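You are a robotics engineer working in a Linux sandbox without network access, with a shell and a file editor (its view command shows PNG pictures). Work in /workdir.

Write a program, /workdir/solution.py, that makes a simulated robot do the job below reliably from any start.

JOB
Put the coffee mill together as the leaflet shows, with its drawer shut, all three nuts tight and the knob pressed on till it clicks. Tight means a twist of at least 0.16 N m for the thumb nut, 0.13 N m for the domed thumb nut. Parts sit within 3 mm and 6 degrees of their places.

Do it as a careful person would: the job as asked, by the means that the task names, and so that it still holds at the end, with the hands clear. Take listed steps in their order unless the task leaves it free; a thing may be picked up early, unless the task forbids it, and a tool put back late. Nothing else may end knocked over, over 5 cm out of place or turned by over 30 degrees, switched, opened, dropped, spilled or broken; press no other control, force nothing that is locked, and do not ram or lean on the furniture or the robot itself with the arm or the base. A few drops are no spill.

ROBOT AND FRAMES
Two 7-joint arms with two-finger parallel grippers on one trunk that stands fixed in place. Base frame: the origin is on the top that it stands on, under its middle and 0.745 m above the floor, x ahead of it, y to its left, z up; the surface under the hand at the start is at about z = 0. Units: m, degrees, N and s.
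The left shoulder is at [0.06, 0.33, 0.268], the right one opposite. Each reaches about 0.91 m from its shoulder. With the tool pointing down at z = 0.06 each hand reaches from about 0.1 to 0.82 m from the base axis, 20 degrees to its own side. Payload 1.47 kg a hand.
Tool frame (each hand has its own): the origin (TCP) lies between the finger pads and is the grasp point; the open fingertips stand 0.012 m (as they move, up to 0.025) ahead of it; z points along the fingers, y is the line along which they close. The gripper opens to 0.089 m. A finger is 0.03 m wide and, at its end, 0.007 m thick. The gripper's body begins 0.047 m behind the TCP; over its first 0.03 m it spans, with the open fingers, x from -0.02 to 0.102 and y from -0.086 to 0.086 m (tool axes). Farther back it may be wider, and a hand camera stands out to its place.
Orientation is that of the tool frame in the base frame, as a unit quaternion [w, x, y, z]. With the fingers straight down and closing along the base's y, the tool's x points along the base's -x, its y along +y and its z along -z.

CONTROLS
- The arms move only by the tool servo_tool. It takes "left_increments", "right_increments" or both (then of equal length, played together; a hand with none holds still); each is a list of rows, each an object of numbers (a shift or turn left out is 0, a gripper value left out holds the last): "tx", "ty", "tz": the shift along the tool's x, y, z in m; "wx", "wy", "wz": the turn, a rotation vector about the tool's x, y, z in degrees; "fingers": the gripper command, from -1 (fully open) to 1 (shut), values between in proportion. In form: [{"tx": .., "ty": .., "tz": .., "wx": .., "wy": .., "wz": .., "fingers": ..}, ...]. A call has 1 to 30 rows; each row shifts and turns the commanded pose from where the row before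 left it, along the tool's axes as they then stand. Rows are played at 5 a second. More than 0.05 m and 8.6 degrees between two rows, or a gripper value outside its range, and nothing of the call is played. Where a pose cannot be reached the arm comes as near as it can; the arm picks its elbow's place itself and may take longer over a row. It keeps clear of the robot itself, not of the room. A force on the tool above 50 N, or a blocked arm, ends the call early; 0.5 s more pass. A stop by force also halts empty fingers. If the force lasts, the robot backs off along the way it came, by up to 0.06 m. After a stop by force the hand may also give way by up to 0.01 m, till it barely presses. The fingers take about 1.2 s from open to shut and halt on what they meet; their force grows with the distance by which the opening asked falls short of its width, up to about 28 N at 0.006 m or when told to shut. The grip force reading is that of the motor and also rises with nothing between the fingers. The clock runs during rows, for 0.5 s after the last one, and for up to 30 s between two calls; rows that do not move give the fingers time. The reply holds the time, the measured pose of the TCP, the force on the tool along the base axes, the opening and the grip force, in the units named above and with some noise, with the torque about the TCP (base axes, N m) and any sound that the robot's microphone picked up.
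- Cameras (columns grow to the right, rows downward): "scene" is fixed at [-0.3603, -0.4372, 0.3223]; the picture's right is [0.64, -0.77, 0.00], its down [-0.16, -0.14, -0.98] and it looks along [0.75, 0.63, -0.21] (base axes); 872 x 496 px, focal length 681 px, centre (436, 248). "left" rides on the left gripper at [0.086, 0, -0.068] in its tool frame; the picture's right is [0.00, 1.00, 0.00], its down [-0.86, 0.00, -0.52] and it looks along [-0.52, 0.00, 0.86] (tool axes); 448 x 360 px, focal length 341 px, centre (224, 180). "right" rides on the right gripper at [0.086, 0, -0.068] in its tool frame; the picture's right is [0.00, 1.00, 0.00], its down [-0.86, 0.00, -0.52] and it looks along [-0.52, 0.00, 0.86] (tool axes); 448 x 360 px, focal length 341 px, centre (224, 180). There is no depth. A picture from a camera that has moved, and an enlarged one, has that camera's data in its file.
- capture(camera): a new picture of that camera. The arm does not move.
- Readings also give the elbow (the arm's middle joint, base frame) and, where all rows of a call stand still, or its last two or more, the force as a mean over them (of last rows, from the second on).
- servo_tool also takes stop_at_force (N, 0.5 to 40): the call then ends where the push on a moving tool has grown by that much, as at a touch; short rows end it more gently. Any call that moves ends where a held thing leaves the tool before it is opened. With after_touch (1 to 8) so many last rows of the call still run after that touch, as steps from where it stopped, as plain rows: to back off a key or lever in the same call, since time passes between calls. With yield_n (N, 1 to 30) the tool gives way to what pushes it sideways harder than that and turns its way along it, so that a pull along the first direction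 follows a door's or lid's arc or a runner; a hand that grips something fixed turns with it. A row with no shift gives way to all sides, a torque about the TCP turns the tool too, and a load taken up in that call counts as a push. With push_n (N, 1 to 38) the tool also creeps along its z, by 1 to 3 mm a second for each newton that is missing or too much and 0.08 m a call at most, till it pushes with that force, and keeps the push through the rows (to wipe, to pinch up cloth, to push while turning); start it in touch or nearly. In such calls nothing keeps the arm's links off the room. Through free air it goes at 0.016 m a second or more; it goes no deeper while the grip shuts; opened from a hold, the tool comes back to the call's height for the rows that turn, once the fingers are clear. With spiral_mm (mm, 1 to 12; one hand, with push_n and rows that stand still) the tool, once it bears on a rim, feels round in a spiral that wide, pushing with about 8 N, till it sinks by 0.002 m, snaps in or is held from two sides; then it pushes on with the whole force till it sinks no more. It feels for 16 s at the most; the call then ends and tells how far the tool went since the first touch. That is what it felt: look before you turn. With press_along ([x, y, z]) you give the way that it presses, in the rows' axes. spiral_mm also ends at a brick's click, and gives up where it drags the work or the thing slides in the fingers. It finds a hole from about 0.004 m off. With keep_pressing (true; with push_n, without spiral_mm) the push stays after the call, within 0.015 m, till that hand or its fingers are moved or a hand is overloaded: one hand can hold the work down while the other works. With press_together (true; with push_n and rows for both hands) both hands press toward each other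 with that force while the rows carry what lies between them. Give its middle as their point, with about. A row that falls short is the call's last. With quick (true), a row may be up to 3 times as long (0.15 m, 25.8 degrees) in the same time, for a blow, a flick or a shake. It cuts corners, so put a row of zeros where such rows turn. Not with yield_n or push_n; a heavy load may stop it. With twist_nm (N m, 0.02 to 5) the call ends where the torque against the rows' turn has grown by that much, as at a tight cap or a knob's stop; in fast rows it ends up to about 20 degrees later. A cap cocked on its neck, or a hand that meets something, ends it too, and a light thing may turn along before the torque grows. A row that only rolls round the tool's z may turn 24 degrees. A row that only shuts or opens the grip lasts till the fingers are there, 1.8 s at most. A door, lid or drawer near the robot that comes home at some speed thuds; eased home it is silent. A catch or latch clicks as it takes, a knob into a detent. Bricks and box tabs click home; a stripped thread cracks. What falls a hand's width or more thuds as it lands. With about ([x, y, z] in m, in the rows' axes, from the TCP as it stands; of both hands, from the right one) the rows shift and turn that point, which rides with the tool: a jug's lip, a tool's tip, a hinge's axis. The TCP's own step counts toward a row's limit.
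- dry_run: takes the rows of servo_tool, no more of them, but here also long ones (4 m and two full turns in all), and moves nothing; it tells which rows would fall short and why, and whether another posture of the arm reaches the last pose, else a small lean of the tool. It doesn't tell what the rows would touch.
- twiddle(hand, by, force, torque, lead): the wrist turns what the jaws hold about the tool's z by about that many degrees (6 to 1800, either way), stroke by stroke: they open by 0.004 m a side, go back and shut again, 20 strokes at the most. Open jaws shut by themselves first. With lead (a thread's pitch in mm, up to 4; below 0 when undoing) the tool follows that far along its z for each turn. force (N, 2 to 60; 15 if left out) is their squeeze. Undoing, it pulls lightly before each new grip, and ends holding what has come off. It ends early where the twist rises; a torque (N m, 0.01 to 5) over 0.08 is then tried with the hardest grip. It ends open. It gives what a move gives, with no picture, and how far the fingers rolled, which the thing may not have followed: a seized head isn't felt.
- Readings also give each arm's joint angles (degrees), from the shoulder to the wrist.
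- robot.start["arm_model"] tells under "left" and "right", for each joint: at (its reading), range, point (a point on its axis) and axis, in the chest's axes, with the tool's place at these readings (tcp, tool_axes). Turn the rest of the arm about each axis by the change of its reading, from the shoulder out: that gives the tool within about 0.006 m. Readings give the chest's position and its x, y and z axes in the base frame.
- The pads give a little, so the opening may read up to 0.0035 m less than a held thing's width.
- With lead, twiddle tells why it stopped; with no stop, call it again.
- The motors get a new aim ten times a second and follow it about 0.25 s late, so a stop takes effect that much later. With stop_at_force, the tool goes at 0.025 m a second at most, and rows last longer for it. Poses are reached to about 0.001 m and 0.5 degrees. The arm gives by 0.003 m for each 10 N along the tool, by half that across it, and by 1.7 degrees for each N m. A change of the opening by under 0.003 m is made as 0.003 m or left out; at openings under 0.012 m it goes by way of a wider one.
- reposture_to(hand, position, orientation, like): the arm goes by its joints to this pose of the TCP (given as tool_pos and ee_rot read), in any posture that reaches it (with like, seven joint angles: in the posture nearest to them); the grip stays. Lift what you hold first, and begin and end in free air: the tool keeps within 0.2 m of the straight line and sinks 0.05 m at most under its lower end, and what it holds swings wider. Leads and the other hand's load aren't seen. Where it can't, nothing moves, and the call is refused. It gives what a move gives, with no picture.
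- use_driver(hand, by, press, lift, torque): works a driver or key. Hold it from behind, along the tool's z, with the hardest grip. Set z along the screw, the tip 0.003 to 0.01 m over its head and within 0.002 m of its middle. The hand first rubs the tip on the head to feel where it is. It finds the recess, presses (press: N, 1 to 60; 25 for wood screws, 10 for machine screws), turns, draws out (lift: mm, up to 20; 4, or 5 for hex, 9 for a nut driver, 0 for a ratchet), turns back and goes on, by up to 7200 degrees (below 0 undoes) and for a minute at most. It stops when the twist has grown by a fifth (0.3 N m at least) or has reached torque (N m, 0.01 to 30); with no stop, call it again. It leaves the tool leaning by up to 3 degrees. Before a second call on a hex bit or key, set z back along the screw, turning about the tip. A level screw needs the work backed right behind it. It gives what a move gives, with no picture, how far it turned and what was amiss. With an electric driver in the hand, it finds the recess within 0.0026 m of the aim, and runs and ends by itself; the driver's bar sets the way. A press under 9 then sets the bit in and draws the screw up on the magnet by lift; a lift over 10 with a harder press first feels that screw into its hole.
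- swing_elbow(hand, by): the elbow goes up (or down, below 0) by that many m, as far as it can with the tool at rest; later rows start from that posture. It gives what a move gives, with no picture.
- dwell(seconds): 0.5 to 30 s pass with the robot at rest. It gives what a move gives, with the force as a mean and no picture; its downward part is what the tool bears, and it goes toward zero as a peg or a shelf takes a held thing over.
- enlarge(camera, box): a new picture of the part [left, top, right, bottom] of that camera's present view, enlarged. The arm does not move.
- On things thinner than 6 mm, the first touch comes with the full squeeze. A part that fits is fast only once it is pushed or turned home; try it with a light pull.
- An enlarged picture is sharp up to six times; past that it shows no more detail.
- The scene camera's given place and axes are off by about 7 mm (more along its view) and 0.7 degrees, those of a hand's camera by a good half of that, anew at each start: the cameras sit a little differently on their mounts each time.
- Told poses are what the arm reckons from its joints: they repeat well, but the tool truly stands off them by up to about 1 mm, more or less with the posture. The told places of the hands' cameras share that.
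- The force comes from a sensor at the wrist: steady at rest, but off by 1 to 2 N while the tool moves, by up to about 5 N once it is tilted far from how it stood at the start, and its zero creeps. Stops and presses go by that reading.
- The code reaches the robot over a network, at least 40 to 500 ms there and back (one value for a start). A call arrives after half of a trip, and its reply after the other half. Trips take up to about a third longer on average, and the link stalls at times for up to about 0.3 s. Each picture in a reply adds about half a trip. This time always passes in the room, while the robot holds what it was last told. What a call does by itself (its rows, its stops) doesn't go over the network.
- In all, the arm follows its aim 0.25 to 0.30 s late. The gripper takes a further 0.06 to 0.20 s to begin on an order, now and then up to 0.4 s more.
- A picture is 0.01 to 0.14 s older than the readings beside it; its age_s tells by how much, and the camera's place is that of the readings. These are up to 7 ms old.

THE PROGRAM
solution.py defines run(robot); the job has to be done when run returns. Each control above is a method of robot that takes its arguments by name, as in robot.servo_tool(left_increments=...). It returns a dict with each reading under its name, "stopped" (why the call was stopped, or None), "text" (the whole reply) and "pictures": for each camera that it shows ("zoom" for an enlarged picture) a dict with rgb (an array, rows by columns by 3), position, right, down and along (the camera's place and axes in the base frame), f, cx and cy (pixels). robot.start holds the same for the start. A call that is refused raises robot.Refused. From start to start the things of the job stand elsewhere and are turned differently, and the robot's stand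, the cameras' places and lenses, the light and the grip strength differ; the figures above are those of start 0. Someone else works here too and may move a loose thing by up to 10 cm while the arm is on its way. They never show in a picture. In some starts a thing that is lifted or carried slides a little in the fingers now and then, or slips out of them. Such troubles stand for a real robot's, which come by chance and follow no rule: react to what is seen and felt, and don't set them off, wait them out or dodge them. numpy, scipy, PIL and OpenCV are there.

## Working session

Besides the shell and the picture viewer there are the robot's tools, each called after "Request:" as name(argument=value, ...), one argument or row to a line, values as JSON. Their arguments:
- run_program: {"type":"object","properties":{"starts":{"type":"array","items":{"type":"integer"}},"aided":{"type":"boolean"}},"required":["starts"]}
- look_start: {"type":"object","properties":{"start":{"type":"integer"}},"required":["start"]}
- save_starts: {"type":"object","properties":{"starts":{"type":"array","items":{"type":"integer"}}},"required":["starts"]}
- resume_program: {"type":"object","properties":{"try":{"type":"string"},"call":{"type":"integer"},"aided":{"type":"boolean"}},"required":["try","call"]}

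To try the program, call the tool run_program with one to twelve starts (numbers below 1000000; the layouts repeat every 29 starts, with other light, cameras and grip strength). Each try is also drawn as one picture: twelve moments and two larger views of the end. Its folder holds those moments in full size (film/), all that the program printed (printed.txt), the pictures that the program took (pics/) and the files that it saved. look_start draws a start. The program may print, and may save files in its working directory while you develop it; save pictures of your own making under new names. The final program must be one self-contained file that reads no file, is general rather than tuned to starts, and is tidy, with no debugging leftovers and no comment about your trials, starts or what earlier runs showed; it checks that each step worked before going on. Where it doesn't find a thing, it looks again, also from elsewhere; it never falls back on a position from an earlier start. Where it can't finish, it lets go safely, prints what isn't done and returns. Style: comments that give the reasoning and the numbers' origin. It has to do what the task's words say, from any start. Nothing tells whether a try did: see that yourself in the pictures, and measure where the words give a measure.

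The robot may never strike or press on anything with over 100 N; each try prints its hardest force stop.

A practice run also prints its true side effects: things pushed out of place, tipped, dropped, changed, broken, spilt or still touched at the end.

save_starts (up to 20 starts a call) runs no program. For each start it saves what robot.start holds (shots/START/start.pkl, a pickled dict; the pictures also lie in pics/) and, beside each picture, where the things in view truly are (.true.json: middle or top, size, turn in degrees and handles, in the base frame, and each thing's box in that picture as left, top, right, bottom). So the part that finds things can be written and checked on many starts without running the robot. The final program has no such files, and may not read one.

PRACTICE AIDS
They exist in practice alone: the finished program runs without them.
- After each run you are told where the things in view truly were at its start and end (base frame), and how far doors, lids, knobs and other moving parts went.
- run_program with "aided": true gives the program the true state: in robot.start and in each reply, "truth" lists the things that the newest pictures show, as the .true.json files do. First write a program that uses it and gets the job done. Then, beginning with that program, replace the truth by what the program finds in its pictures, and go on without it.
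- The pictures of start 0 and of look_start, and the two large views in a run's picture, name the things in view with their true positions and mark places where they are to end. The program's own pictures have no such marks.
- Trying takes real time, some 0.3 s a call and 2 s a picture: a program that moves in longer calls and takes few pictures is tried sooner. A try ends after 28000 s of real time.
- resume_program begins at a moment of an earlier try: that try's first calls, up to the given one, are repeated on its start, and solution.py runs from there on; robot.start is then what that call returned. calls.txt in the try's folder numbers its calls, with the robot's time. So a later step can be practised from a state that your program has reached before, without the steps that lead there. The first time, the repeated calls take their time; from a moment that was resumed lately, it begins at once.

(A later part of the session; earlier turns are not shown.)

```bash
cd /workdir && cat src/g_work.py
```

```text
# ---------------------------------------------------------------------------------------------
# The two hands in the scene: getting about, looking, picking up and putting down.
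# ---------------------------------------------------------------------------------------------
class Bench:
    def __init__(self, robot):
        readings = dict(robot.start)
        self.hands = [Hand(robot, name, readings) for name in ("right", "left")]
        self.scene = Scene(kit(), [hand.shoulder for hand in self.hands])

    def other(self, hand):
        return self.hands[hand is self.hands[0]]

    def hand_for(self, point):
        """The hand on whose side of the case the point lies."""
        return self.hands[int(point[1] > self.scene.case.pose[1, 3])]

    def round_about(self, hand, *but):
        return self.scene.solids(hand.part, *but) + self.other(hand).solids()

    # ---- getting about ----

    def routes(self, hand, goal, free):
        """Ways to the goal, the lower ones first: straight up, by the joints through some postures, and straight down.

        Long straight moves would wind the spare joint up little by little, till the arm sticks.
        """
        def above(end, top):
            # Where something overhangs, or the robot itself is near, the way up or down goes aslant.
            for slant in 0.4 * max(0.0, top - end[2, 3]) * np.array([0 * X, X, -X, Y, -Y]):
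                pose = shift(slant) @ raised(end, top)
                if all(map(free, between(end, pose, 18))):
                    if hand.reaches(pose) if end is start else hand.fits(pose, []):
                        return pose
            return None

        @functools.cache
        def ends(top):
            over = above(goal, top)
            return None if over is None else above(start, top), over

        start = hand.pose
        lowest_top = min(start[2, 3], goal[2, 3])
        if norm(start[:2, 3] - goal[:2, 3]) > 130:
            # On a long way a load is kept low, in case it falls, but above the cloths.
            lowest_top = max(lowest_top, 120 if hand.part else CRUISING)
        tops = [*lowest_top + np.array([0, 30, 65, 110, 160, 220, 290]), start[2, 3]]
        for unwind, top in itertools.product((False, True), tops):
            up, over = ends(top)
            if up is None:
                continue
            # The robot has said that it gets up there, so a joint at its end is made up for by the others.
            first, last = hand.joints.solve(up, hand.read("joint angles"), margin=-30), hand.plain_posture(over)
            if first is not None:
                # With the upper arm upright, the first and third joints can undo each other.
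                upright = [[first[0] + k * first[2], 0, (1 - k) * first[2], 100, 0, 80, first[6]] for k in (0, 1)]
                yield up, np.array([first, *upright * unwind, last])

    def travel(self, hand, goal):
        """Takes the hand, with what it holds, to the goal by the first way that is free."""
        points, solids, ends = hand.points(), self.round_about(hand), (hand.pose, goal)
        room = [gap(apply(end, points), solids) for end in ends]

        def free(pose):
            # Close to the ends the way can't be wider than it is there.
            away = [norm(pose[:2, 3] - end[:2, 3]) + 2 * apart(pose, end)[1] for end in ends]
            need = min(20, *(min(r - 1, r / 2, 5) + 0.3 * a for r, a in zip(room, away))) - 0.5
            return gap(apply(pose, points), solids, need + 1) > need

        far, turned = apart(*ends)
        if far < 130 and turned < 20 and all(map(free, between(*ends, 15))) and hand.reaches(goal):
            return hand.move(goal, 25.0)
        refusals = 0
        for up, postures in self.routes(hand, goal, free):
            across = np.vstack([np.linspace(a, b, int(norm(b - a) / 4) + 2) for a, b in zip(postures, postures[1:])])
            way = map(hand.joints.forward, across)
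            if refusals < 4 and all(map(free, way)) and all(hand.keeps_off(angles, solids) for angles in across[1:-1]):
                if apart(hand.pose, up)[0] > 3:
                    hand.move(up, 25.0 if hand.part else 40.0)
                if not all(map(hand.reposture, postures[1:])):
                    refusals += 1
                    trace("refused", postures)
                elif apart(hand.pose, goal)[0] < 3:
                    return None
                elif hand.reaches(goal):
                    return self.descend(hand, goal)
                else:
                    break
        raise Setback(f"the {hand.name} hand has no free way", lambda: self.ease(hand))

    def descend(self, hand, goal):
        """The last of the way down is felt, since something may have been moved there."""
        start, back = hand.pose, (hand.pose - goal)[:3, 3]
        low = np.clip(130 - apply(goal, hand.points())[:, 2].min(), 0, back[2])
        low *= low > 10
        if back[2] > low + 3:
            hand.move(shift(back * low / back[2]) @ goal, 25.0 if hand.part else 40.0)
        if low and hand.feel(goal, 8.0, 5.0):
            hand.move(raised(start, CRUISING), 25.0)
            raise Setback("a hand met something on its way down", lambda: self.take_stock(goal[:3, 3]))

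    def ease(self, hand):
        """Moves a hand that is stuck a little toward an easier pose, from where other ways open up."""
        start, angles, points, solids = hand.pose, hand.read("joint angles"), hand.points(), self.round_about(hand)
        need = min(5, gap(apply(start, points), solids)) - 1
        steps = itertools.product((0, -40, 40), (0, -40, 40), (25, 0), (0, -40, 40))
        goals = [shift(x, y, z) @ start @ turn(Z, roll) for x, y, z, roll in steps if x or y or z or roll]
        for goal in sorted(goals, key=hand.strain):
            way = np.vstack([apply(pose, points) for pose in between(start, goal, 10)])
            if gap(way, solids) > need and hand.keeps_off(hand.joints.solve(goal, angles, 0), solids):
                if hand.reaches(goal):
                    return hand.move(goal, 15.0)
        return None

    def park(self, hand):
        if apart(hand.pose, hand.parking)[0] > 20:
            self.travel(hand, hand.parking)

    # ---- looking ----

    def view(self, hand, target, distance, bearing, pitch, unlike=(), blockers=(), watching=False):
        """Brings the camera about so far from the target, from another side than the pictures `unlike`.

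        The other hand goes out of the way first, unless what it holds is to be watched.
        """
        other, options = self.other(hand), []
        if watching:
            around, bearings, pitches = apply(other.part.pose, other.part.shape.skin[:30]), 36, (0, -14, 14, 26)
        else:
            around, bearings, pitches = target + 12.0 * np.array([X, -X, Y, -Y, Z]), 18, (0, -14, 14)
            self.park(other)
        for farther, round_by, steeper in itertools.product((0, 50, -40), range(-180, 180, 360 // bearings), pitches):
            tool = camera_pose(target, distance + farther, bearing + round_by, pitch + steeper)
            eye = (tool @ CAMERA)[:3, 3]
            cost = 0.6 * hand.strain(tool) + (steeper / 20) ** 2 + (farther / 70) ** 2
            cost += (round_by / (200 if watching else 70)) ** 2
            cost += sum((max(0, 38 - angle(eye - target, p.eye - target)) / 9) ** 2 for p in unlike)
            options.append((cost, tool, eye))
        options = [option for option in sorted(options, key=lambda o: o[0])[:5 * bearings] if option[0] < np.inf]

        def hidden(eye):
            behind = [shape.hides(apply(inv(at), around), apply(inv(at), eye)) for shape, at in blockers]
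            return 20 * np.any(behind, axis=0).mean() ** 1.5

        tries, other_arm = 0, other.joints.bones(other.read("joint angles"))
        for _, tool, _ in sorted(options, key=lambda o: o[0] + hidden(o[2])):
            if tries < 8 and gap(apply(tool, hand.points()), self.round_about(hand), 30) > 25:
                try:
                    if hand.keeps_from(tool, other_arm):
                        return self.travel(hand, tool)
                except Setback:
                    tries += 1
        raise Setback(f"the {hand.name} hand finds no place to look from", lambda: self.ease(hand))

    def look_twice(self, hand, shots, blockers, watching=False):
        """For each shot (target, radius), enlarged pictures from two sides.

        A part in the other hand is seen from low down, where that hand hides least of it.
        """
        (point, radius), views = shots[0], []
        for _ in range(2):
            self.view(hand, point, max(250, 2.6 * radius), twist_of(hand.pose), 35 if watching else 59,
                      [pictures[0] for pictures in views], blockers, watching)
            views.append([hand.look(*shot) for shot in shots])
        return [list(series) for series in zip(*views)]

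    def look_closer(self, point, radius, blockers=None):
        blockers = self.scene.blockers() if blockers is None else blockers
        return self.look_twice(self.hand_for(point), [(point, radius)], blockers)[0]

    def look_sideways(self, hand, shots):
        """Pictures (target, radius) from where the hand is and from either side, without turning it.

        Seen like this, what is left of the camera's error is the same for a part and for its seat.
        """
        home, pictures = hand.pose, [[hand.look(*shot)] for shot in shots]
        points, solids, angles = hand.points(), self.round_about(hand), hand.read("joint angles")
        for aside in (1, -1):
            for offset in ((0, 50, -10), (0, 45, -45), (-30, 30, -40), (30, 20, -50)):
                goal = home @ shift(*np.multiply(offset, (1, aside, 1)))
                way = np.vstack([apply(pose, points) for pose in between(hand.pose, goal, 15)[1:]])
                if hand.keeps_off(hand.joints.solve(goal, angles, 1), solids) and gap(way, solids) > 6:
                    hand.move(goal, within=np.inf)  # a picture is as good from wherever the arm gets to
                    for series, shot in zip(pictures, shots):
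                        series.append(hand.look(*shot))
                    break
        self.travel(hand, home)
        return pictures

    def survey(self, distance=340, pitch=75, rows=(230, 450)):
        """Whole pictures of all the table within reach, each hand taking its side."""
        pictures = {}
        for hand, columns in zip(self.hands, ((-370, -230, -90, 50), (520, 380, 240, 100))):
            pictures[hand] = []
            for i, y in enumerate(columns):
                for x in rows[::1 if i % 2 else -1]:
                    target = np.array([x, y, 0.0])
                    bearing = heading(target - hand.shoulder) + 45 * hand.side
                    self.view(hand, target, distance, hand.side * max(0, hand.side * bearing), pitch)
                    pictures[hand].append(hand.look())
        return pictures

    def get_bearings(self):
        """Surveys the table and finds out how the hands' cameras sit."""
        pictures, tips = self.survey(), {}
        for hand in self.hands[::-1]:
            hand.wood = wood_colour(pictures[hand])
            self.view(hand, np.array([230.0, 90.0, 0.0]), 380, 30 * hand.side, 59)
            shots = [hand.look(apply(hand.pose, (0, y, 0)), 27) for y in (-48, 48)]
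            hand.open_to(30)
            hand.wait(0.2)
            shots.append(hand.look(apply(hand.pose, (0, 0, 10)), 30))
            hand.open_to(FULL_OPEN)
            tips[hand] = [(pose, picture) for picture in shots for _, pose in picture.blockers]
            for picture in shots:
                picture.blockers = []
            hand.mount = rough_mount(tips[hand])
            for picture in pictures[hand]:
                picture.wood = hand.wood
                picture.set_mount(hand.mount)
        everything = sum(pictures.values(), [])
        if not self.scene.find_case(everything):
            raise Setback("the case wasn't found")
        for hand in self.hands:
            top, of_case = apply(self.scene.case.pose, (0, 0, CASE_TOP)), []
            for distance, bearing, pitch in ((230, 0, 59), (370, 0, 70), (330, 70, 50), (270, 140, 70)):
                self.view(hand, top, distance, hand.side * bearing, pitch)
                of_case.append(hand.look(top, 120))
            self.scene.case.pose, hand.mount = calibrate(hand.mount, self.scene.case.pose, of_case, tips[hand])
            trace("mount", hand.name, hand.mount[:3, 3], rotvec(hand.mount), self.scene.case.pose[:3, 3], agreement(CASE, self.scene.case.pose, of_case))
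            for picture in pictures[hand]:
                picture.set_mount(hand.mount)
        self.scene.find_surroundings(everything)
        self.scene.find_parts(everything, self.look_closer)
        self.scene.find_heaps()

    def look_on_mill(self, part, point):
        """Looks for a part that has come to lie on the mill: at that point, and where its colours show."""
        shape, tilts = part.shape, (0, 40 if part.shape.period else 180)
        pictures = self.look_closer(apply(self.scene.case.pose, 110 * Z), 105, [])
        self.measure_case(pictures)
        blockers = self.scene.blockers()
        levels = [stuff_maps(pictures, height, blockers) for height in (CASE_TOP + 8, 115, 138)]
        for maps in levels:
            maps[~footprint(CASE, self.scene.case.pose, 10)] = 0
        for spot in (None, *spots(shape, levels, 3)):
            if spot is not None:
                point = apply(guesses(shape, spot, pictures, tilts, blockers, heights=(60, 160))[0], shape.middle)
            heights = point[2] - shape.radius - 12, point[2] + 12
            close = self.look_closer(point, shape.radius + 18)
            sure, pose = recognise(shape, point[:2], close, tilts, blockers, heights)
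            trace("on mill", part.name, point, round(sure, 2), show=(close, [(shape, pose)]))
            if sure > 0.5:
                part.pose = pose
                return True
        return False

    def look_round(self, point):
        """Whole pictures of the table round that point, from three sides."""
        hand, pictures = self.hand_for(point), []
        for _ in range(3):
            self.view(hand, point * [1, 1, 0], 400, twist_of(hand.pose), 72, pictures)
            pictures.append(hand.look())
        return pictures

    def take_stock(self, point):
        """Checks the places of the case and the loose parts near that point, and finds those that have been moved."""
        scene, pictures = self.scene, self.look_round(point)
        if norm(scene.case.pose[:2, 3] - point[:2]) < 260:
            top = apply(scene.case.pose, CASE_TOP * Z)
            if not self.measure_case(self.look_closer(top, 110, [])):
                self.look_for(scene.case, top)
        for part in scene.parts:
            if part.pose is None or part.due is not None or any(hand.part is part for hand in self.hands):
                continue
            blockers = scene.blockers(part)
< truncated lines 276-344 >
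... show=(pictures, [(shape, pose)]))
        tool = pose @ plan.grip
        far, turned = apart(tool, part.pose @ plan.grip)
        part.pose = pose
        if sure < 0.45 or far > 6 or turned > 10:
            part.failures.pop()
            part.pose = self.scene.rested(shape, pose)
            if sure < 0.45:
                part.lose()
            raise Setback(f"the {part.name} isn't where it was")
        hand.move(tool @ shift(z=-STAND_OFF), step=15.0)
        blocked = hand.feel(tool, 6.0, 5.0)
        if not blocked or apart(hand.pose, tool)[0] < 2:
            hand.align(hand.pose @ shift(z=-0.7) if blocked else tool)
            hand.open_to(0)
            hand.wait(0.2)
        trace("gripped", blocked, hand.opening, plan.width, hand.read("wrist_force"))
        # The pads give by up to 3.5 mm.
        if not max(plan.width - 4.5, 0.4) < hand.opening < plan.width + 2.5:
            hand.open_to(plan.width + plan.spread)
            hand.move(hand.pose @ shift(z=-STAND_OFF), step=15.0)
            raise Setback(f"the grip on the {part.name} failed")
        # The shutting fingers draw the part to their middle.
        hand.hold = shift(y=-(inv(hand.pose) @ tool)[1, 3]) @ inv(hand.pose) @ pose
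        hand.part, hand.gripped, hand.doubt = part, hand.opening, False
        hand.last_seen = self.see_in_hand(hand, hand.hold, slack=(2, 1, 2, 3, 6, 3))
        part.failures.pop()
        hand.move(shift(z=20) @ hand.pose, step=8.0)

    def see_in_hand(self, hand, near, slack=(2, 0.2, 2, 0.5, 6, 1)):
        """The belief in the held part's pose as the hand's camera shows it, and that pose in the tool frame.

        Between flat pads a part mostly slides in their plane, and swings round the line across them.
        """
        shape = hand.part.shape
        picture = hand.look(apply(hand.pose @ near, shape.middle), shape.radius + 10)
        tool = picture.tool
        picture.blockers = fingers(tool, hand.opening) + self.scene.blockers(hand.part)
        pose = fit(shape, tool @ near, [picture], (2.5, 1.5, 1, 0.6, 0.4, 0.3), slack, (), tool[:3, :3])
        sure = agreement(shape, pose, [picture])
        trace("in hand", round(sure, 2), apply(inv(tool) @ pose, shape.middle) - apply(near, shape.middle), rotvec(inv(tool) @ pose @ inv(near)), show=([picture], [(shape, pose)]))
        return sure, inv(tool) @ pose

    def has_slid(self, hand):
        """Whether the held part looks otherwise than before.  One picture places it to about 0.7 mm and 1.5 degrees."""
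        sure_before, before = hand.last_seen
        sure, seen = self.see_in_hand(hand, before)
        centre = shift(hand.part.shape.middle)
        far, turned = apart(seen @ centre, before @ centre)
        return sure < 0.85 * sure_before or far > 1.5 or turned > 3.5

    def watch(self, hand, shots):
        """Measures with the other hand's camera how the part is held, and gives that camera's pictures of the shots.

        What is left of that camera's error is then the same for the part and for its seat.
        """
        part, shape, tool = hand.part, hand.part.shape, hand.pose
        blockers, shots = self.scene.blockers(part), [(part.middle, shape.radius + 25), *shots]
        series = self.look_twice(self.other(hand), shots, blockers + hand.solids(), watching=True)
        self.park(self.other(hand))
        for picture in sum(series, []):
            picture.blockers += hand.solids()
        pads, found = apply(tool, (tip_ahead(hand.opening) - 8) * Z), []
        shifts = lattice(2, (-30, 30), (0, 0), (-10, 30)) @ tool[:3, :3].T
        for swung, rolled in itertools.product(range(-40, 41, 8), (0, -8, 8) if shape.period else (0,)):
            pose = spun(part.pose, pads, tool[:3, :3] @ (0, swung, rolled))
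            merit = scan(shape, pose, shifts, series[0], 1.8, blockers)
            found.append((merit.max(), shift(shifts[merit.argmax()]) @ pose))
        starts = [part.pose] + [pose for _, pose in sorted(found, key=lambda f: -f[0])[:4]]
        sure, pose = likeliest(self.measure(part, series[0], (3, 3, 3, 6, 6, 6), start) for start in starts)
        trace("watched", round(sure, 2), (apply(pose, shape.middle) - part.middle) @ tool[:3, :3], rotvec(inv(tool) @ pose @ inv(part.pose) @ tool), show=(series[0], [(shape, pose)]))
        if sure < 0.45:
            raise Setback(f"the {part.name} wasn't made out in the fingers")
        part.pose, hand.hold = pose, inv(tool) @ pose
        hand.last_seen = self.see_in_hand(hand, hand.hold, slack=(2, 1, 2, 3, 6, 3))
        return series[1:]

    # ---- putting down ----

    def hover(self, hand, seat, index):
        """Brings the held part over its seat, and measures both.

        It comes in so high that a part which has slid down in the fingers still clears the mill.
        """
        def go(step):
            self.travel(hand, seat.pose(index, step) @ inv(hand.hold))

        scene, part, planned = self.scene, hand.part, hand.hold
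        go(seat.way[0])
        if seat.base not in scene.mill:
            return
        shots = [(seat.pose(index)[:3, 3], part.shape.radius + 12), (apply(scene.case.pose, CASE_TOP * Z), 110)]
        hand.doubt = hand.doubt or self.has_slid(hand)
        if not hand.doubt:
            go(seat.way[1])
            close, wide = self.look_sideways(hand, shots)
            hand.doubt = not self.measure_case(wide, part)  # a large part may hide the case
        if hand.doubt:
            close, wide = self.watch(hand, shots)
            if not self.measure_case(wide, part):
                self.find_case_again()
        self.measure_seat(seat, close, part)
        far, turned = apart(*(hold @ shift(part.shape.middle) for hold in (hand.hold, planned)))
        if (far > 2.5 or turned > 4) and not self.planner(part).plan(seat, indices=[index]):
            raise Setback(f"the {part.name} has slid too far in the fingers")
        go(seat.way[1])

    def measure_seat(self, seat, pictures, part):
        """What is beside the base rests on it, which settles its height; from one side, height and depth look alike."""
        moved = np.zeros(3)
        for thing in (seat.base, *seat.beside):
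            slack = (1, 1, 1 if thing is seat.base else 0.05, 0.01, 0.01, 2 if thing.shape in (CRANK, BRIDGE) else 0.01)
            blockers = self.scene.blockers(thing, part)
            pose = fit(thing.shape, shift(moved) @ thing.pose, pictures, (2.5, 1.5, 1, 0.6, 0.4), slack, blockers)
            moved = (pose - thing.pose)[:3, 3]
            trace("base", thing.name, round(agreement(thing.shape, pose, pictures, blockers), 2), moved, rotvec(pose @ inv(thing.pose))[2], (inv(self.scene.case.pose) @ pose)[:3, 3], show=(pictures, [(thing.shape, pose)]))
            if thing is self.scene.case:
                self.scene.move_mill(pose)
            thing.pose = pose

    def lower(self, hand, seat, index):
        """Lowers the held part on to its seat by feel.  If it stops on the rim, it is tried round about."""
        def tool(step):
            return aside @ seat.pose(index, step) @ inv(hand.hold)

        def short():
            return (hand.pose - tool(np.eye(4)))[2, 3]

        def give_up(why):
            hand.doubt = True
            hand.move(raised(hand.pose, tool(seat.way[-2])[2, 3]), 8.0)
            raise Setback(f"the {part.name} {why}")

        part, aside, on_mill = hand.part, np.eye(4), seat.base in self.scene.mill
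        hand.align(tool(seat.way[-2]))
        met = hand.feel(tool(seat.way[-1]), 4.0, 5.0)
        if on_mill and not hand.doubt and self.has_slid(hand):
            give_up("has slid in the fingers")
        if not met:
            hand.align(tool(seat.way[-1]))
            if on_mill:
                hand.last_seen = self.see_in_hand(hand, hand.last_seen[1])
            met = hand.feel(tool(shift(z=-seat.beyond)), 4.0, 3.0)
        trace("fed", met, (hand.pose - tool(np.eye(4)))[:3, 3])
        if not on_mill:
            return
        if not part.shape.period and 0.6 * seat.rim < short() < seat.rim - 1.2:
            # It is caught in a chamfer.  Twisting turns the friction aside, so that the slope can guide it in.
            twists = 2.5 * np.cumsum([0] + [1] * 4 + [-1] * 8 + [1] * 4)
            way = [shift(z=-0.25 * i) @ spun(hand.pose, part.middle, by * Z) for i, by in enumerate(twists)]
            hand.servo(rows_along(way) + [{}, {}], stop_at_force=8.0)
            trace("twisted", (hand.pose - tool(np.eye(4)))[:3, 3], hand.read("wrist_force"))
        for by, round_by in feeling_round(part.shape, hand.doubt):
            if short() < 0.6 * seat.rim:
                break
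            hand.move(shift(z=2.5) @ hand.pose)
            if self.has_slid(hand):
                break
            aside = shift(by) @ spun(np.eye(4), apply(seat.pose(index), part.shape.middle), round_by * Z)
            hand.align(tool(shift(z=short())))
            hand.feel(tool(shift(z=-seat.beyond)), 4.0, 2.0)
            trace("felt round", by, round_by, (hand.pose - tool(np.eye(4)))[:3, 3], hand.read("wrist_force"))
        if short() > 0.6 * seat.rim:
            part.failures.append((hand, tool(None)))
            give_up("doesn't go on")
        # It is in.  What is left is to level it, or to get it past a tight spot.
        if apart(hand.pose, tool(None))[1] > 4 or short() > 2:
            hand.feel(shift(z=-1) @ tool(None), 6.0, 1.0)
            trace("home", (hand.pose - tool(None))[:3, 3], apart(hand.pose, tool(None))[1], hand.read("wrist_force"))

    def let_go(self, hand):
        part, tool = hand.part, hand.pose
        _, spread = room_to_grip(tool, hand.gripped, [], self.scene.solids(part))
        hand.part = None
        hand.open_to(hand.gripped + (spread or 7))
        hand.move(tool @ shift(z=-STAND_OFF), step=12.0)

    def planner(self, part, pose=None):
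        return Planner(self.scene, self.hands, part, part.pose if pose is None else pose)

    def rests(self, part, keep_off):
        """Ways to set the part down, each as its cost, a seat on the table, and the poses that the part settles in.

        Leaning fingers reach the table before a small part does.  Then it is let go 15 degrees askew, short
        of the 21 at which a nut on its rim tips over, or else from a little above, where it may bounce.
        A flat part that has fallen on its side is rolled back to 45 degrees or less, from where it tips upright.
        """
        def at(spot, pose, drop=0.0):
            return shift(spot + (drop - lowest(shape, pose)) * Z - apply(pose, shape.middle) * [1, 1, 0]) @ pose

        def suits(place):
            if not on_map(free, apply(place, shape.skin[:200])).all():
                return False
            # To stand the part up, a hand has to come leaning halfway over from its top.
            leaning = shift(place[:3, 3]) @ turn(Z, heading(place[:, 2])) @ turn(Y, 45)
            strains = (hand.strain(leaning @ turn(Z, spin) @ DOWN) for hand in self.hands for spin in (0, 180))
            return abs(tilt_of(place) - 90) > 45 or min(strains) < 1.6

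        shape, table, tilt = part.shape, Thing("table", None, np.eye(4)), tilt_of(part.pose)
        spots_free, free = self.scene.free_spots(part, keep_off)
        # A manner of letting go is its risk, the height of the fall, and the turns by which the part is askew.
        manners, righting = [(0.0, 0.0, [np.eye(4)])], []
        if shape in (NUT, DOME, WHEEL, RING):
            manners += [(1.0, 0.0, [turn(Y, -15), turn(Y, 15)]), (2.5, 6.0, [np.eye(4)])]
        elif shape.period and tilt > 45:
            long_axis = np.eye(3)[np.argmax(shape.high - shape.low)]
            righting = [(risk, drop, [turn(long_axis, -by), turn(long_axis, by)])
                        for risk, drop, by in ((1.0, 0.0, 35), (1.5, 6.0, 35), (2.0, 0.0, 45), (2.5, 6.0, 45))]
        standing = [np.eye(4)] * (shape is not SPINDLE)
        lying = [turn(axis, 90) for axis in ((Y, -Y, X, -X) if shape.period else (Y,))]
        choices = [(spots_free, standing, 0.0, manners + righting), (spots_free, lying, 5.0 * (tilt < 45), manners)]
        if tilt > 135:
            # What is upside down is best turned over from a board.
            elsewhere = [spot for spot in spots_free if norm((spot - part.middle)[:2]) > 50]
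            choices.append(([spot for spot in elsewhere if spot[2] > 0] or elsewhere, [turn(Y, 180)], 0.0, manners))
        for where, attitudes, loss, allowed in choices:
            ways = itertools.product(where, any_way_round(np.eye(4)), attitudes)
            ways = [(spot, spin, pose) for spot, spin, pose in ways if suits(at(spot, spin @ pose))]
            for risk, drop, skews in allowed:
                places = [at(spot, spin @ skew @ pose, drop) for spot, spin, pose in ways for skew in skews]
                seat = Seat(table, places, [(0, 0, 35), (0, 0, 6)], beyond=0.0 if drop else 4.0)
                yield loss + risk, seat, [at(spot, spin @ pose) for spot, spin, pose in ways for _ in skews]

    def resting_plan(self, planner, keep_off, most=COSTLIEST, goal=None):
        """The best seat on the table with its plan.  If the part is to go on to a goal, that has to be possible too.

        Failing that, it will do if the part then lies much nearer to upright, or is easier to turn over.
        """
        part, best, second_best = planner.part, (None, None), (None, None)
        for extra, seat, settled in self.rests(part, keep_off):
            fresh = list(range(len(settled)))
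            for _ in range(16 if part.shape.period else 6):
                plan = planner.plan(seat, most - extra, fresh)
                if not plan:
                    break
                pose = settled[plan.index]
                fresh = [i for i in fresh if np.any(np.greater(apart(settled[i], pose), (45, 35)))]
                onward = self.planner(part, pose).plan(goal, most) if goal else plan
                if onward:
                    best, most = (seat, plan), max(plan.cost + extra, onward.cost) - 0.7
                elif not second_best[0] and not tilt_of(part.pose) - 40 < tilt_of(pose) < 135:
                    second_best = seat, plan
                if most < 4:
                    return best
        return best if best[0] or most < COSTLIEST else second_best

    def look_again(self, part):
        """A part that is set down may roll or tip, so it is looked for anew where it was let go."""
        scene, shape, middle = self.scene, part.shape, part.middle
        spot = apply(part.pose, anchor(shape))[:2]
        part.lose()
        pictures, blockers = self.look_closer(middle, shape.radius + 22), scene.blockers()
        sure, pose = recognise(shape, spot, pictures, (0, 20 if shape.period else 180), blockers)
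        trace("set down", part.name, round(sure, 2), apply(pose, shape.middle) - middle, round(tilt_of(pose)), show=(pictures, [(shape, pose)]))
        if sure > scene.SURE:
            part.pose = scene.rested(shape, pose)
```

```bash
cd /workdir && sed -n 274,346p src/g_work.py
```

```text
                continue
            blockers = scene.blockers(part)
            views = best_views(pictures, part.middle, blockers)
            if views and settle(part.shape, [part.pose], views, blockers, (2, 2, 2, 3, 3, 3))[0] < 0.35:
                part.lose()
        scene.find_parts(pictures, self.look_closer)

    def look_for(self, thing, point):
        """Finds a part, or the case, that isn't where it was: first round that point, then all over the table."""
        scene = self.scene
        over_mill = thing is not scene.case and norm(point[:2] - scene.case.pose[:2, 3]) < 130 and point[2] > 60
        for survey in (None, (340, 75, (230, 450)), (400, 62, (190, 490))):
            pictures = sum(self.survey(*survey).values(), []) if survey else self.look_round(point)
            if thing is scene.case and scene.find_case(pictures):
                return
            if over_mill and not survey and self.look_on_mill(thing, point):
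                return
            scene.find_parts(pictures, self.look_closer)
            if thing is not scene.case and thing.pose is not None:
                return
        raise Lost(f"the {thing.name} is nowhere to be seen")

    def measure(self, part, pictures, slack=None, start=None):
        """Fits a part anew, from its known pose or from `start`, and gives the belief with the pose."""
        shape, blockers, start = part.shape, self.scene.blockers(part), part.pose if start is None else start
        pose = fit(shape, start, pictures, (4, 3, 2, 1.5, 1.2, 0.8, 0.6), slack, blockers)
        pose = levelled(shape, pose, pictures, blockers)
        sure = agreement(shape, pose, pictures, blockers)
        if not shape.period:
            # Any turn of a round part on its axis is an accident of the fit.
            pose[:3, :3] = (turn(swing(part.pose[:3, 2], pose[:3, 2])) @ part.pose)[:3, :3]
        return sure, pose

    def measure_case(self, pictures, *but):
        """Fits the case anew, and with it all that is on it.  Tells whether it is still about where it was."""
        scene = self.scene
        blockers = scene.blockers(scene.case, *but)
        pose = fit(CASE, scene.case.pose, pictures, (6, 4, 3, 2, 1.2, 0.8, 0.6), (5, 5, 2, 0.1, 0.1, 3), blockers)
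        sure = agreement(CASE, pose, pictures, blockers)
        trace("case", round(sure, 2), (pose - scene.case.pose)[:3, 3], rotvec(pose @ inv(scene.case.pose))[2], show=(pictures, [(CASE, pose)]))
        if sure > 0.45:
            scene.move_mill(pose)
        return sure > 0.45

    def find_case_again(self):
        self.look_for(self.scene.case, apply(self.scene.case.pose, CASE_TOP * Z))
        raise Setback("the case has moved")

    def look_at_mill(self, hand, focus, radius):
        """Measures the case from where the empty hand is, and gives enlarged pictures of the focus."""
        shots = [(focus, radius), (apply(self.scene.case.pose, CASE_TOP * Z), 110)]
        close, wide = self.look_sideways(hand, shots)
        if not self.measure_case(wide) and not self.measure_case(self.look_closer(*shots[1], [])):
            self.find_case_again()
        return close

    # ---- picking up ----

    def pick(self, part, plan):
        hand, shape, part.pose = plan.hand, part.shape, plan.start
        trace("plan", part.name, plan.hand.name, round(plan.cost, 1), "tilt", round(angle((part.pose @ plan.grip)[:3, 2], -Z)), "grip", plan.grip[:3, 3], plan.spread)
        part.failures.append((hand, part.pose @ plan.grip))
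        self.park(self.other(hand))
        self.travel(hand, part.pose @ plan.grip @ shift(z=-STAND_OFF))
        hand.open_to(plan.width + plan.spread)
        pictures, = self.look_sideways(hand, [(part.middle, shape.radius + 8)])
        # A round part may have rolled a little, which is farther than fitting alone would follow it.
        shifts = lattice(2.5, (-15, 15), (-15, 15), (0, 0))
        rolled = shift(shifts[scan(shape, part.pose, shifts, pictures, 2.0, self.scene.blockers(part)).argmax()])
        sure, pose = likeliest(self.measure(part, pictures, None, start) for start in (part.pose, rolled @ part.pose))
        trace("before pick", round(sure, 2), apply(pose, shape.middle) - part.middle, round(tilt_of(pose), 1), show=(pictures, [(shape, pose)]))
        tool = pose @ plan.grip
        far, turned = apart(tool, part.pose @ plan.grip)
```

```bash
cd /workdir && sed -n 1,330p src/h_job.py
```

```text
# ---------------------------------------------------------------------------------------------
# The job.
# ---------------------------------------------------------------------------------------------
CRANK_HEADING = -90.0  # in the mill's frame: along the bridge, to the right as seen from the drawer
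TRIES = 20             # for each part; setting it down to take it anew counts as one
SNUG = 0.05            # N m: clear of a free thread's drag, and under the 0.08 from which twiddle grips hard
TIGHT = {NUT: 0.22, DOME: 0.19}  # N m: 0.06 over what is asked, for the sensor's drift
PITCH = 1.0            # of all three threads


class Job(Bench):
    def __init__(self, robot):
        super().__init__(robot)
        (self.drawer, self.spindle, _, self.hopper, self.bridge, *self.nuts, _, _, _,
         self.crank, self.dome, self.knob) = self.scene.parts
        self.finishes = {DRAWER: self.shut_drawer, NUT: self.tighten_nuts, DOME: self.tighten_dome,
                         KNOB: self.press_knob}

    def in_mill(self, part):
        return inv(self.scene.case.pose) @ part.pose

    def squared(self, part):
        """The mill's axes at the origin of a round part, in that part's frame."""
        return turn(-rotvec(self.in_mill(part)))

    def crank_at(self, to):
        """The crank's pose when it lies level on the spindle with that heading in the mill's frame."""
        return self.spindle.pose @ self.squared(self.spindle) @ shift(z=89.6) @ turn(Z, to)

    def seat_for(self, part):
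        """The heights follow from the parts' sizes.  Each way begins clear above all that the part goes over."""
        case, shape = self.scene.case, part.shape
        taken = [other.due for other in self.scene.mill[1:] if other.shape is shape]

        def lowered(base, places, high, low, rim, **more):
            return Seat(base, places, [(0, 0, high + 25), (0, 0, high), (0, 0, low)], rim, **more)

        if shape is DRAWER:
            # It is let go a third of the way in, where the slot holds it and the hand is still clear of the case.
            way = [(-40, 0, 40), (-40, 0, 20), (-40, 0, 1.2), (0, 0, 1.2)]
            return Seat(case, [shift(-CASE_HALF - 61.5, 0, PLINTH_TOP)], way)
        if shape is SPINDLE:
            return lowered(case, any_way_round(shift(z=52.6)), 45, 17, 13.7)
        if shape is RING:
            return lowered(case, any_way_round(shift(z=66.3)), 108, 28, 13.7)
        if shape is HOPPER:
            return lowered(case, any_way_round(shift(z=CASE_TOP)), 95, 18, 14.3)
        if shape is BRIDGE:
            # It follows the hopper as far as its holes allow, which leaves both lids the same room.
            over = shift(np.clip(self.in_mill(self.hopper)[0, 3], -0.5, 0.5), 0, 122)
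            return lowered(case, [over @ turn(Z, spin) for spin in (0, 180)], 55, 23, 20)
        if shape is NUT:
            posts = [y for y in (-POST_Y, POST_Y) if not any(y * due[1, 3] > 0 for due in taken)]
            places = [place for y in posts for place in any_way_round(shift(0, y, 130))]
            return lowered(case, places, 38, 10, 6, rest=6.0)
        if shape is LID:
            # It has about 0.8 mm of play toward the bridge and as much in the hopper's rim, so it goes midway.
            # Tipped by 10 degrees, round side first, it has 1.3 mm more on the side of the rim.
            sides = [spin for spin in (0, 180) if not any(turn(Z, spin)[0, 0] * due[0, 0] > 0 for due in taken)]
            bridge = self.in_mill(self.bridge)
            midway = self.squared(self.hopper) @ shift((bridge - self.in_mill(self.hopper))[0, 3] / 2, 0, 34.8)
            places = [midway @ turn(Z, wrap(heading(bridge[:, 0]), 180) + spin) for spin in sides]
            lean = shift(0.7) @ spun(np.eye(4), (43, 0, 7.2), 10 * Y)
            return lowered(self.hopper, places, 42, 13, 6.5, beyond=0.0, lean=lean, beside=[self.bridge])
        if shape is WHEEL:
            return lowered(self.spindle, any_way_round(shift(z=77.4)), 50, 38, 12.4)
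        if shape is CRANK:
            # A loose crank sags, unless it lies along the bridge, where a thumb nut bears it.
            to = min((CRANK_HEADING, -CRANK_HEADING), key=lambda to: self.holder_for(to)[0] + 4 * (to != CRANK_HEADING))
            return lowered(self.spindle, [inv(self.spindle.pose) @ self.crank_at(to)], 38, 26, 11.7)
        if shape is DOME:
            return lowered(self.spindle, any_way_round(shift(z=101.2)), 28, 10, 5, rest=5.8)
        return lowered(self.crank, any_way_round(shift(CRANK_ARM, 0, 11)), 36, 15, 10.5, rest=1.5)

    # ---- bringing a part to its seat ----

    def keep_off(self):
        """Nothing is set down where the drawer has yet to pass."""
        if self.drawer.due is not None:
            return []
        seat = self.seat_for(self.drawer)
        return [(DRAWER, seat.pose(0, step)) for step in seat.way]

    def carry(self, part, seat, plan):
        hand = plan.hand
        if not hand.part:
            self.pick(part, plan)
        try:
            self.hover(hand, seat, plan.index)
        except Setback:
            part.failures.append((hand, (seat.pose(plan.index) if hand.part else plan.start) @ plan.grip))
            raise
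        if seat.beside:
            seat.places = self.seat_for(part).places
        (self.slide_in if part is self.drawer and seat.base in self.scene.mill else self.lower)(hand, seat, plan.index)
        self.let_go(hand)
        part.failures = []
        if seat.base not in self.scene.mill:
            self.look_again(part)

    def bring(self, part):
        """Puts the part on the mill, or else does what makes that possible next time."""
        if part is self.crank and part.middle[2] < CASE_TOP and not any(hand.part for hand in self.hands):
            self.set_square()
        seat, planner = self.seat_for(part), self.planner(part)
        plan = planner.plan(seat)
        # An awkward grip, or one that keeps failing, is worse than setting the part down to take it anew.
        limit = plan.cost - 2 if plan and len(part.failures) < 3 else COSTLIEST
        if limit > 4 and not self.in_the_way(part, seat):
            aside, moving = self.resting_plan(planner, self.keep_off(), limit, seat)
            if moving:
                trace("setting down", aside.pose(moving.index)[:3, 3], tilt_of(aside.pose(moving.index)), plan and plan.cost)
                return self.carry(part, aside, moving)
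        if not plan:
            return self.make_room(part, seat)
        trace("to seat", part.name, round(plan.cost, 1), "tilt", round(angle((seat.pose(plan.index) @ plan.grip)[:3, 2], -Z)))
        for hand in self.hands:
            hand.heard = ""
        self.carry(part, seat, plan)
        part.due = inv(self.scene.case.pose) @ seat.base.pose @ seat.places[plan.index]
        if part in (self.hopper, self.bridge):
            self.centre(part, plan.hand)

    def centre(self, part, hand):
        """The nuts will clamp the hopper and the bridge, and a lid has under 2 mm of play between the two.

        So if either is off, the fingers that have just let it go come back and shut a little aside.
        """
        tool, opening = hand.pose @ shift(z=STAND_OFF), hand.opening
        for _ in range(3):
            pictures = self.look_at_mill(hand, apply(self.hopper.pose, 42 * Z), 75)
            for thing in dict.fromkeys((self.hopper, part)):
                sure, pose = self.measure(thing, pictures, (2, 2, 1, 0.01, 0.01, 2))
                if sure < 0.5:
                    return
                thing.pose = pose
            off = self.in_mill(part)[0, 3] - (part is self.bridge) * self.in_mill(self.hopper)[0, 3]
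            trace("centring", part.name, round(sure, 2), off, self.in_mill(part)[:3, 3], self.in_mill(self.hopper)[:3, 3], show=(pictures, [(part.shape, part.pose)]))
            if abs(off) < 0.45:
                return
            tool = shift(-off * self.scene.case.pose[:3, 0]) @ tool
            hand.move(tool @ shift(z=-STAND_OFF))
            hand.feel(tool, 5.0, 5.0)
            hand.align(tool, 0.2)
            hand.open_to(0)
            hand.open_to(opening)
            hand.move(tool @ shift(z=-STAND_OFF), step=12.0)

    def loose(self, but):
        return [part for part in self.scene.parts if part.pose is not None and part.due is None and part is not but]

    def in_the_way(self, part, seat):
        sweep = seat.sweep(0, part.shape.skin[:700], 8)
        return [other for other in self.loose(part) if gap_aside(sweep, [(other.shape, other.pose)]) < 18]

    def make_room(self, part, seat):
        """Sets aside what lies in the way to the seat or close by the part, or else pushes the part into the open."""
        def neighbours(nearest, farthest):
            room = {o: norm(o.middle - part.middle) - o.shape.radius - part.shape.radius for o in self.loose(part)}
            return [other for other in sorted(room, key=room.get) if nearest <= room[other] < farthest]

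        held = [hand.part for hand in self.hands if hand.part]
        for other in held or self.in_the_way(part, seat) + neighbours(-np.inf, 30) + [None] + neighbours(30, 90):
            if other:
                keep_off = self.keep_off() + [(part.shape, part.pose)] * (other is not part)
                aside, moving = self.resting_plan(self.planner(other), keep_off)
                if moving:
                    trace("making room", other.name, aside.pose(moving.index)[:3, 3])
                    return self.carry(other, aside, moving)
            if not held and other not in neighbours(-np.inf, 90) and self.nudge(other or part):
                return None
        if not held:
            part.lose()
        raise Setback(f"no way was found to handle the {part.name}")

    def pushes(self, part):
        """Shifts along the table that would bring the part into the open, the best first."""
        solids, body = self.scene.solids(part), apply(part.pose, part.shape.skin[:700])
        solids += self.keep_off() if part is not self.drawer else []
        room, options = min(0.0, gap(body + 1.5 * Z, solids)), []
        for bearing, far in itertools.product(range(0, 360, 15), (45, 75)):
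            by = far * turn(Z, bearing)[:3, 0]
            end = part.middle + by
            # It may roll on a little, so there has to be bare wood ahead of it.
            if on_map(self.scene.bare, np.array([end, end + 30 * unit(by)])).all():
                if all(gap(body + 1.5 * Z + t * by, solids) > room - 1 for t in np.linspace(0, 1, 12)):
                    tools = [shift(end) @ turn(Z, spin) @ DOWN for spin in (0, 90, 180, 270)]
                    strain = min(hand.strain(tool) for hand in self.hands for tool in tools)
                    ring = end + (part.shape.radius + 5) * np.array([pose[:3, 0] for pose in any_way_round(np.eye(4))])
                    crowded = np.mean([gap_aside(point[None], solids) < 12 for point in ring])
                    cloth = max((on_map(heap.shape.inside, end) for heap in self.scene.heaps), default=-np.inf)
                    cost = min(strain, 4) + 10 * crowded + far / 100 + max(0, cloth + part.shape.radius + 45) / 10
                    options.append((cost, bearing, by))
        return [by for cost, _, by in sorted(options, key=lambda option: option[:2]) if cost < 6]

    def nudge(self, part):
        """Pushes a part that can't be gripped where it lies with the shut fingers.  Tells whether there was a way."""
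        if part.middle[2] > CASE_TOP:
            return False
        body, floor = apply(part.pose, part.shape.skin), lowest(part.shape, part.pose)
        for by in self.pushes(part)[:20]:
            frame, ways = shift(part.middle) @ turn(Z, heading(by)), []
            ahead = apply(inv(frame), body)
            manners = itertools.product((0, -20, 20), (0, -20, 20, -40, 40), range(0, 360, 90), (0.3, 0.9))
            for lean, aside, spin, height in manners:
                tool = turn(X, aside) @ turn(Y, lean) @ turn(Z, spin) @ DOWN @ shift(z=-tip_ahead(0))
                # The tips are below the part's middle, and start 5 mm behind all of it that lies in their lane.
                tool = shift(z=(floor - part.middle[2]) * (1 - height) - apply(tool, hull(0))[:, 2].min()) @ tool
                points = apply(tool, hull(0))
                x, y, _ = points[points[:, 2] < ahead[:, 2].max() + 3].T
                lane = ahead[(y.min() - 4 < ahead[:, 1]) & (ahead[:, 1] < y.max() + 4)]
                tool = frame @ shift(lane[:, 0].min(initial=0) - x.max() - 5) @ tool
                ways.append([shift(z=STAND_OFF) @ tool, tool, shift(by + 5 * unit(by)) @ tool])
            cost, hand, way = self.best_way(ways, 0, [part])
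            trace("nudge", part.name, by, cost, hand and angle(way[1][:3, 2], -Z))
            if cost < 5:
                hand, way = self.begin([way], 0, [part], None)
                if not hand.feel(way[1], 5.0, 5.0):
                    hand.feel(way[2], 8.0, 4.0)
                part.pose = shift((hand.pose - way[1])[:3, 3] * [1, 1, 0]) @ part.pose
                hand.move(shift(z=STAND_OFF) @ hand.pose, step=12.0)
                hand.open_to(FULL_OPEN)
                self.look_again(part)
                return True
        return False

    def slide_in(self, hand, seat, index):
        """The drawer has 1.5 mm of headroom, so its height is found by setting its end on the plinth."""
        before, inward = seat.pose(index, seat.way[2]) @ inv(hand.hold), seat.base.pose[:3, 0]
        hand.align(shift(z=5) @ before)
        hand.feel(shift(z=-5) @ before, 2.5, 1.0)
        trace("plinth", (hand.pose - before)[:3, 3], hand.read("wrist_force"))
        start = shift(z=hand.pose[2, 3] + 1.0 - before[2, 3]) @ before
        end = shift(-seat.way[2][0, 3] * inward) @ start
        hand.align(start)
        hand.feel(end, 4.0)
        trace("slid", (hand.pose - end)[:3, 3], hand.read("wrist_force"))
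        if (end - hand.pose)[:3, 3] @ inward > 8:
            hand.part.failures.append((hand, end))
            hand.doubt = True
            hand.move(start, 5.0)
            raise Setback("the drawer doesn't go in")
        hand.feel(shift(z=-4) @ hand.pose, 2.5, 1.0)

    def measure_square(self):
        """How far the spindle has to be turned for its square to lie along the bridge."""
        spindle, blockers = self.spindle, self.scene.blockers(self.spindle)
        pictures = self.look_closer(apply(spindle.pose, SQUARE.middle), 14, blockers)
        reaches, slack = (2, 1.2, 0.8, 0.5, 0.3, 0.2), (2, 2, 2, 0.1, 0.1, 20)
        poses = [fit(SQUARE, spindle.pose @ turn(Z, by), pictures, reaches, slack, blockers) for by in range(0, 90, 10)]
        sure, pose = likeliest((agreement(SQUARE, pose, pictures, blockers, 0.2), pose) for pose in poses)
        trace("square", (pose - spindle.pose)[:3, 3], [(round(heading(p[:, 0]) % 90), round(agreement(SQUARE, p, pictures, blockers, 0.2), 2)) for p in poses], show=(pictures, [(SQUARE, pose)]))
        if sure < 0.4:
            self.look_at_mill(self.hand_for(spindle.middle), spindle.middle, 60)
            raise Setback("the spindle's square wasn't made out")
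        spindle.pose = pose
        return wrap(-heading(self.in_mill(spindle)[:, 0]), 90)

    def set_square(self):
        """The crank has 10 degrees of play on the square, so half of that is near enough."""
        for _ in range(3):
            by = self.measure_square()
            if abs(by) < 5:
                return
            grip = self.spindle.pose @ shift(z=93) @ DOWN @ shift(z=-tip_ahead(6.6))
            tools = [grip @ turn(Z, spin) for spin in (0, 90, 180, 270)]
            ways = [[tool @ shift(z=-30), tool, tool @ turn(Z, -by)] for tool in tools]
            hand, (above, tool, _) = self.begin(ways, 20, [self.spindle])
            hand.align(above)
            hand.feel(tool, 5.0, 5.0)
            hand.align(tool)
            hand.open_to(0)
            hand.move(hand.pose @ turn(Z, -by))
            hand.open_to(20)
            hand.move(hand.pose @ shift(z=-STAND_OFF), step=12.0)
            self.spindle.pose = self.spindle.pose @ turn(Z, by)
        raise Setback("the spindle's square doesn't stay as it is turned")

    # ---- work with an empty hand ----

    def best_way(self, ways, opening, touched, hands=None, also=()):
        """Of several ways (lists of tool poses) for an empty hand the best, as its cost, the hand and the way."""
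        solids, points = self.scene.solids(*touched) + list(also), hull(round(opening))
        options = [(max(touched[0].awkwardness(hand, way[0]), *map(hand.strain, way)), hand, way)
                   for way in ways for hand in hands or self.hands]
        best = (np.inf, None, None)
        for cost, hand, way in sorted(options, key=lambda option: option[0]):
            if cost < best[0]:
                sweep = np.vstack([apply(p, points) for a, b in zip(way, way[1:]) for p in between(a, b, 10)])
                cost += tightness(gap(sweep, solids, 5))
                if cost < best[0] and all(hand.fits(pose, solids) for pose in (shift(z=45) @ way[0], *way)):
                    best = cost, hand, way
        return best

    def begin(self, ways, opening, touched, hands=None):
        """Brings a hand to the start of the best of the ways."""
        _, hand, way = self.best_way(ways, opening, touched, hands)
        if not hand:
            raise Setback(f"no hand can get at the {touched[0].name}")
        if not hands:
            self.park(self.other(hand))
        hand.open_to(opening)
        touched[0].failures.append((hand, way[0]))
        self.travel(hand, way[0])
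        touched[0].failures.pop()
        return hand, way

    def shut_drawer(self, drawer):
        """Pushes on the drawer's knob with the side of the shut fingers."""
        case = self.scene.case
        drawer.due = shift(-CASE_HALF, 0, PLINTH_TOP)
        out, inward = -CASE_HALF - (inv(case.pose) @ drawer.pose)[0, 3], case.pose[:3, 0]
        knob = case.pose @ drawer.due @ shift(-23.8, 0, 21.4)
        ways = []
        for lean, aside, spin in itertools.product((0, -15, -30, 15), (0, -20, 20), range(0, 360, 30)):
            tool = turn(X, aside) @ turn(Y, lean) @ turn(Z, spin) @ DOWN @ shift(z=8 - tip_ahead(0))
            points = apply(tool, hull(0))
            tool = knob @ shift(-points[norm(points[:, 1:], axis=1) < 7, 0].max()) @ tool
            ways.append([shift(along * inward) @ tool for along in (-out - 10, 2.0)])
        hand, (_, end) = self.begin(ways, 0, [drawer])
        hand.feel(end, 10.0)
        trace("pushed", hand.name, hand.pose[:3, 3] - end[:3, 3], hand.read("wrist_force"))
        drawer.pose = shift(min(0.0, (hand.pose - end)[:3, 3] @ inward + 2.0) * inward) @ case.pose @ drawer.due
        hand.move(shift(-8 * inward) @ hand.pose, step=8.0)
        hand.move(shift(-10 * inward + 70 * Z) @ hand.pose)
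        hand.open_to(FULL_OPEN)
        return None

    def turning_ways(self, nut):
        """The fingers come down to the foot of the knurl, and turn by up to 120 degrees either way."""
```

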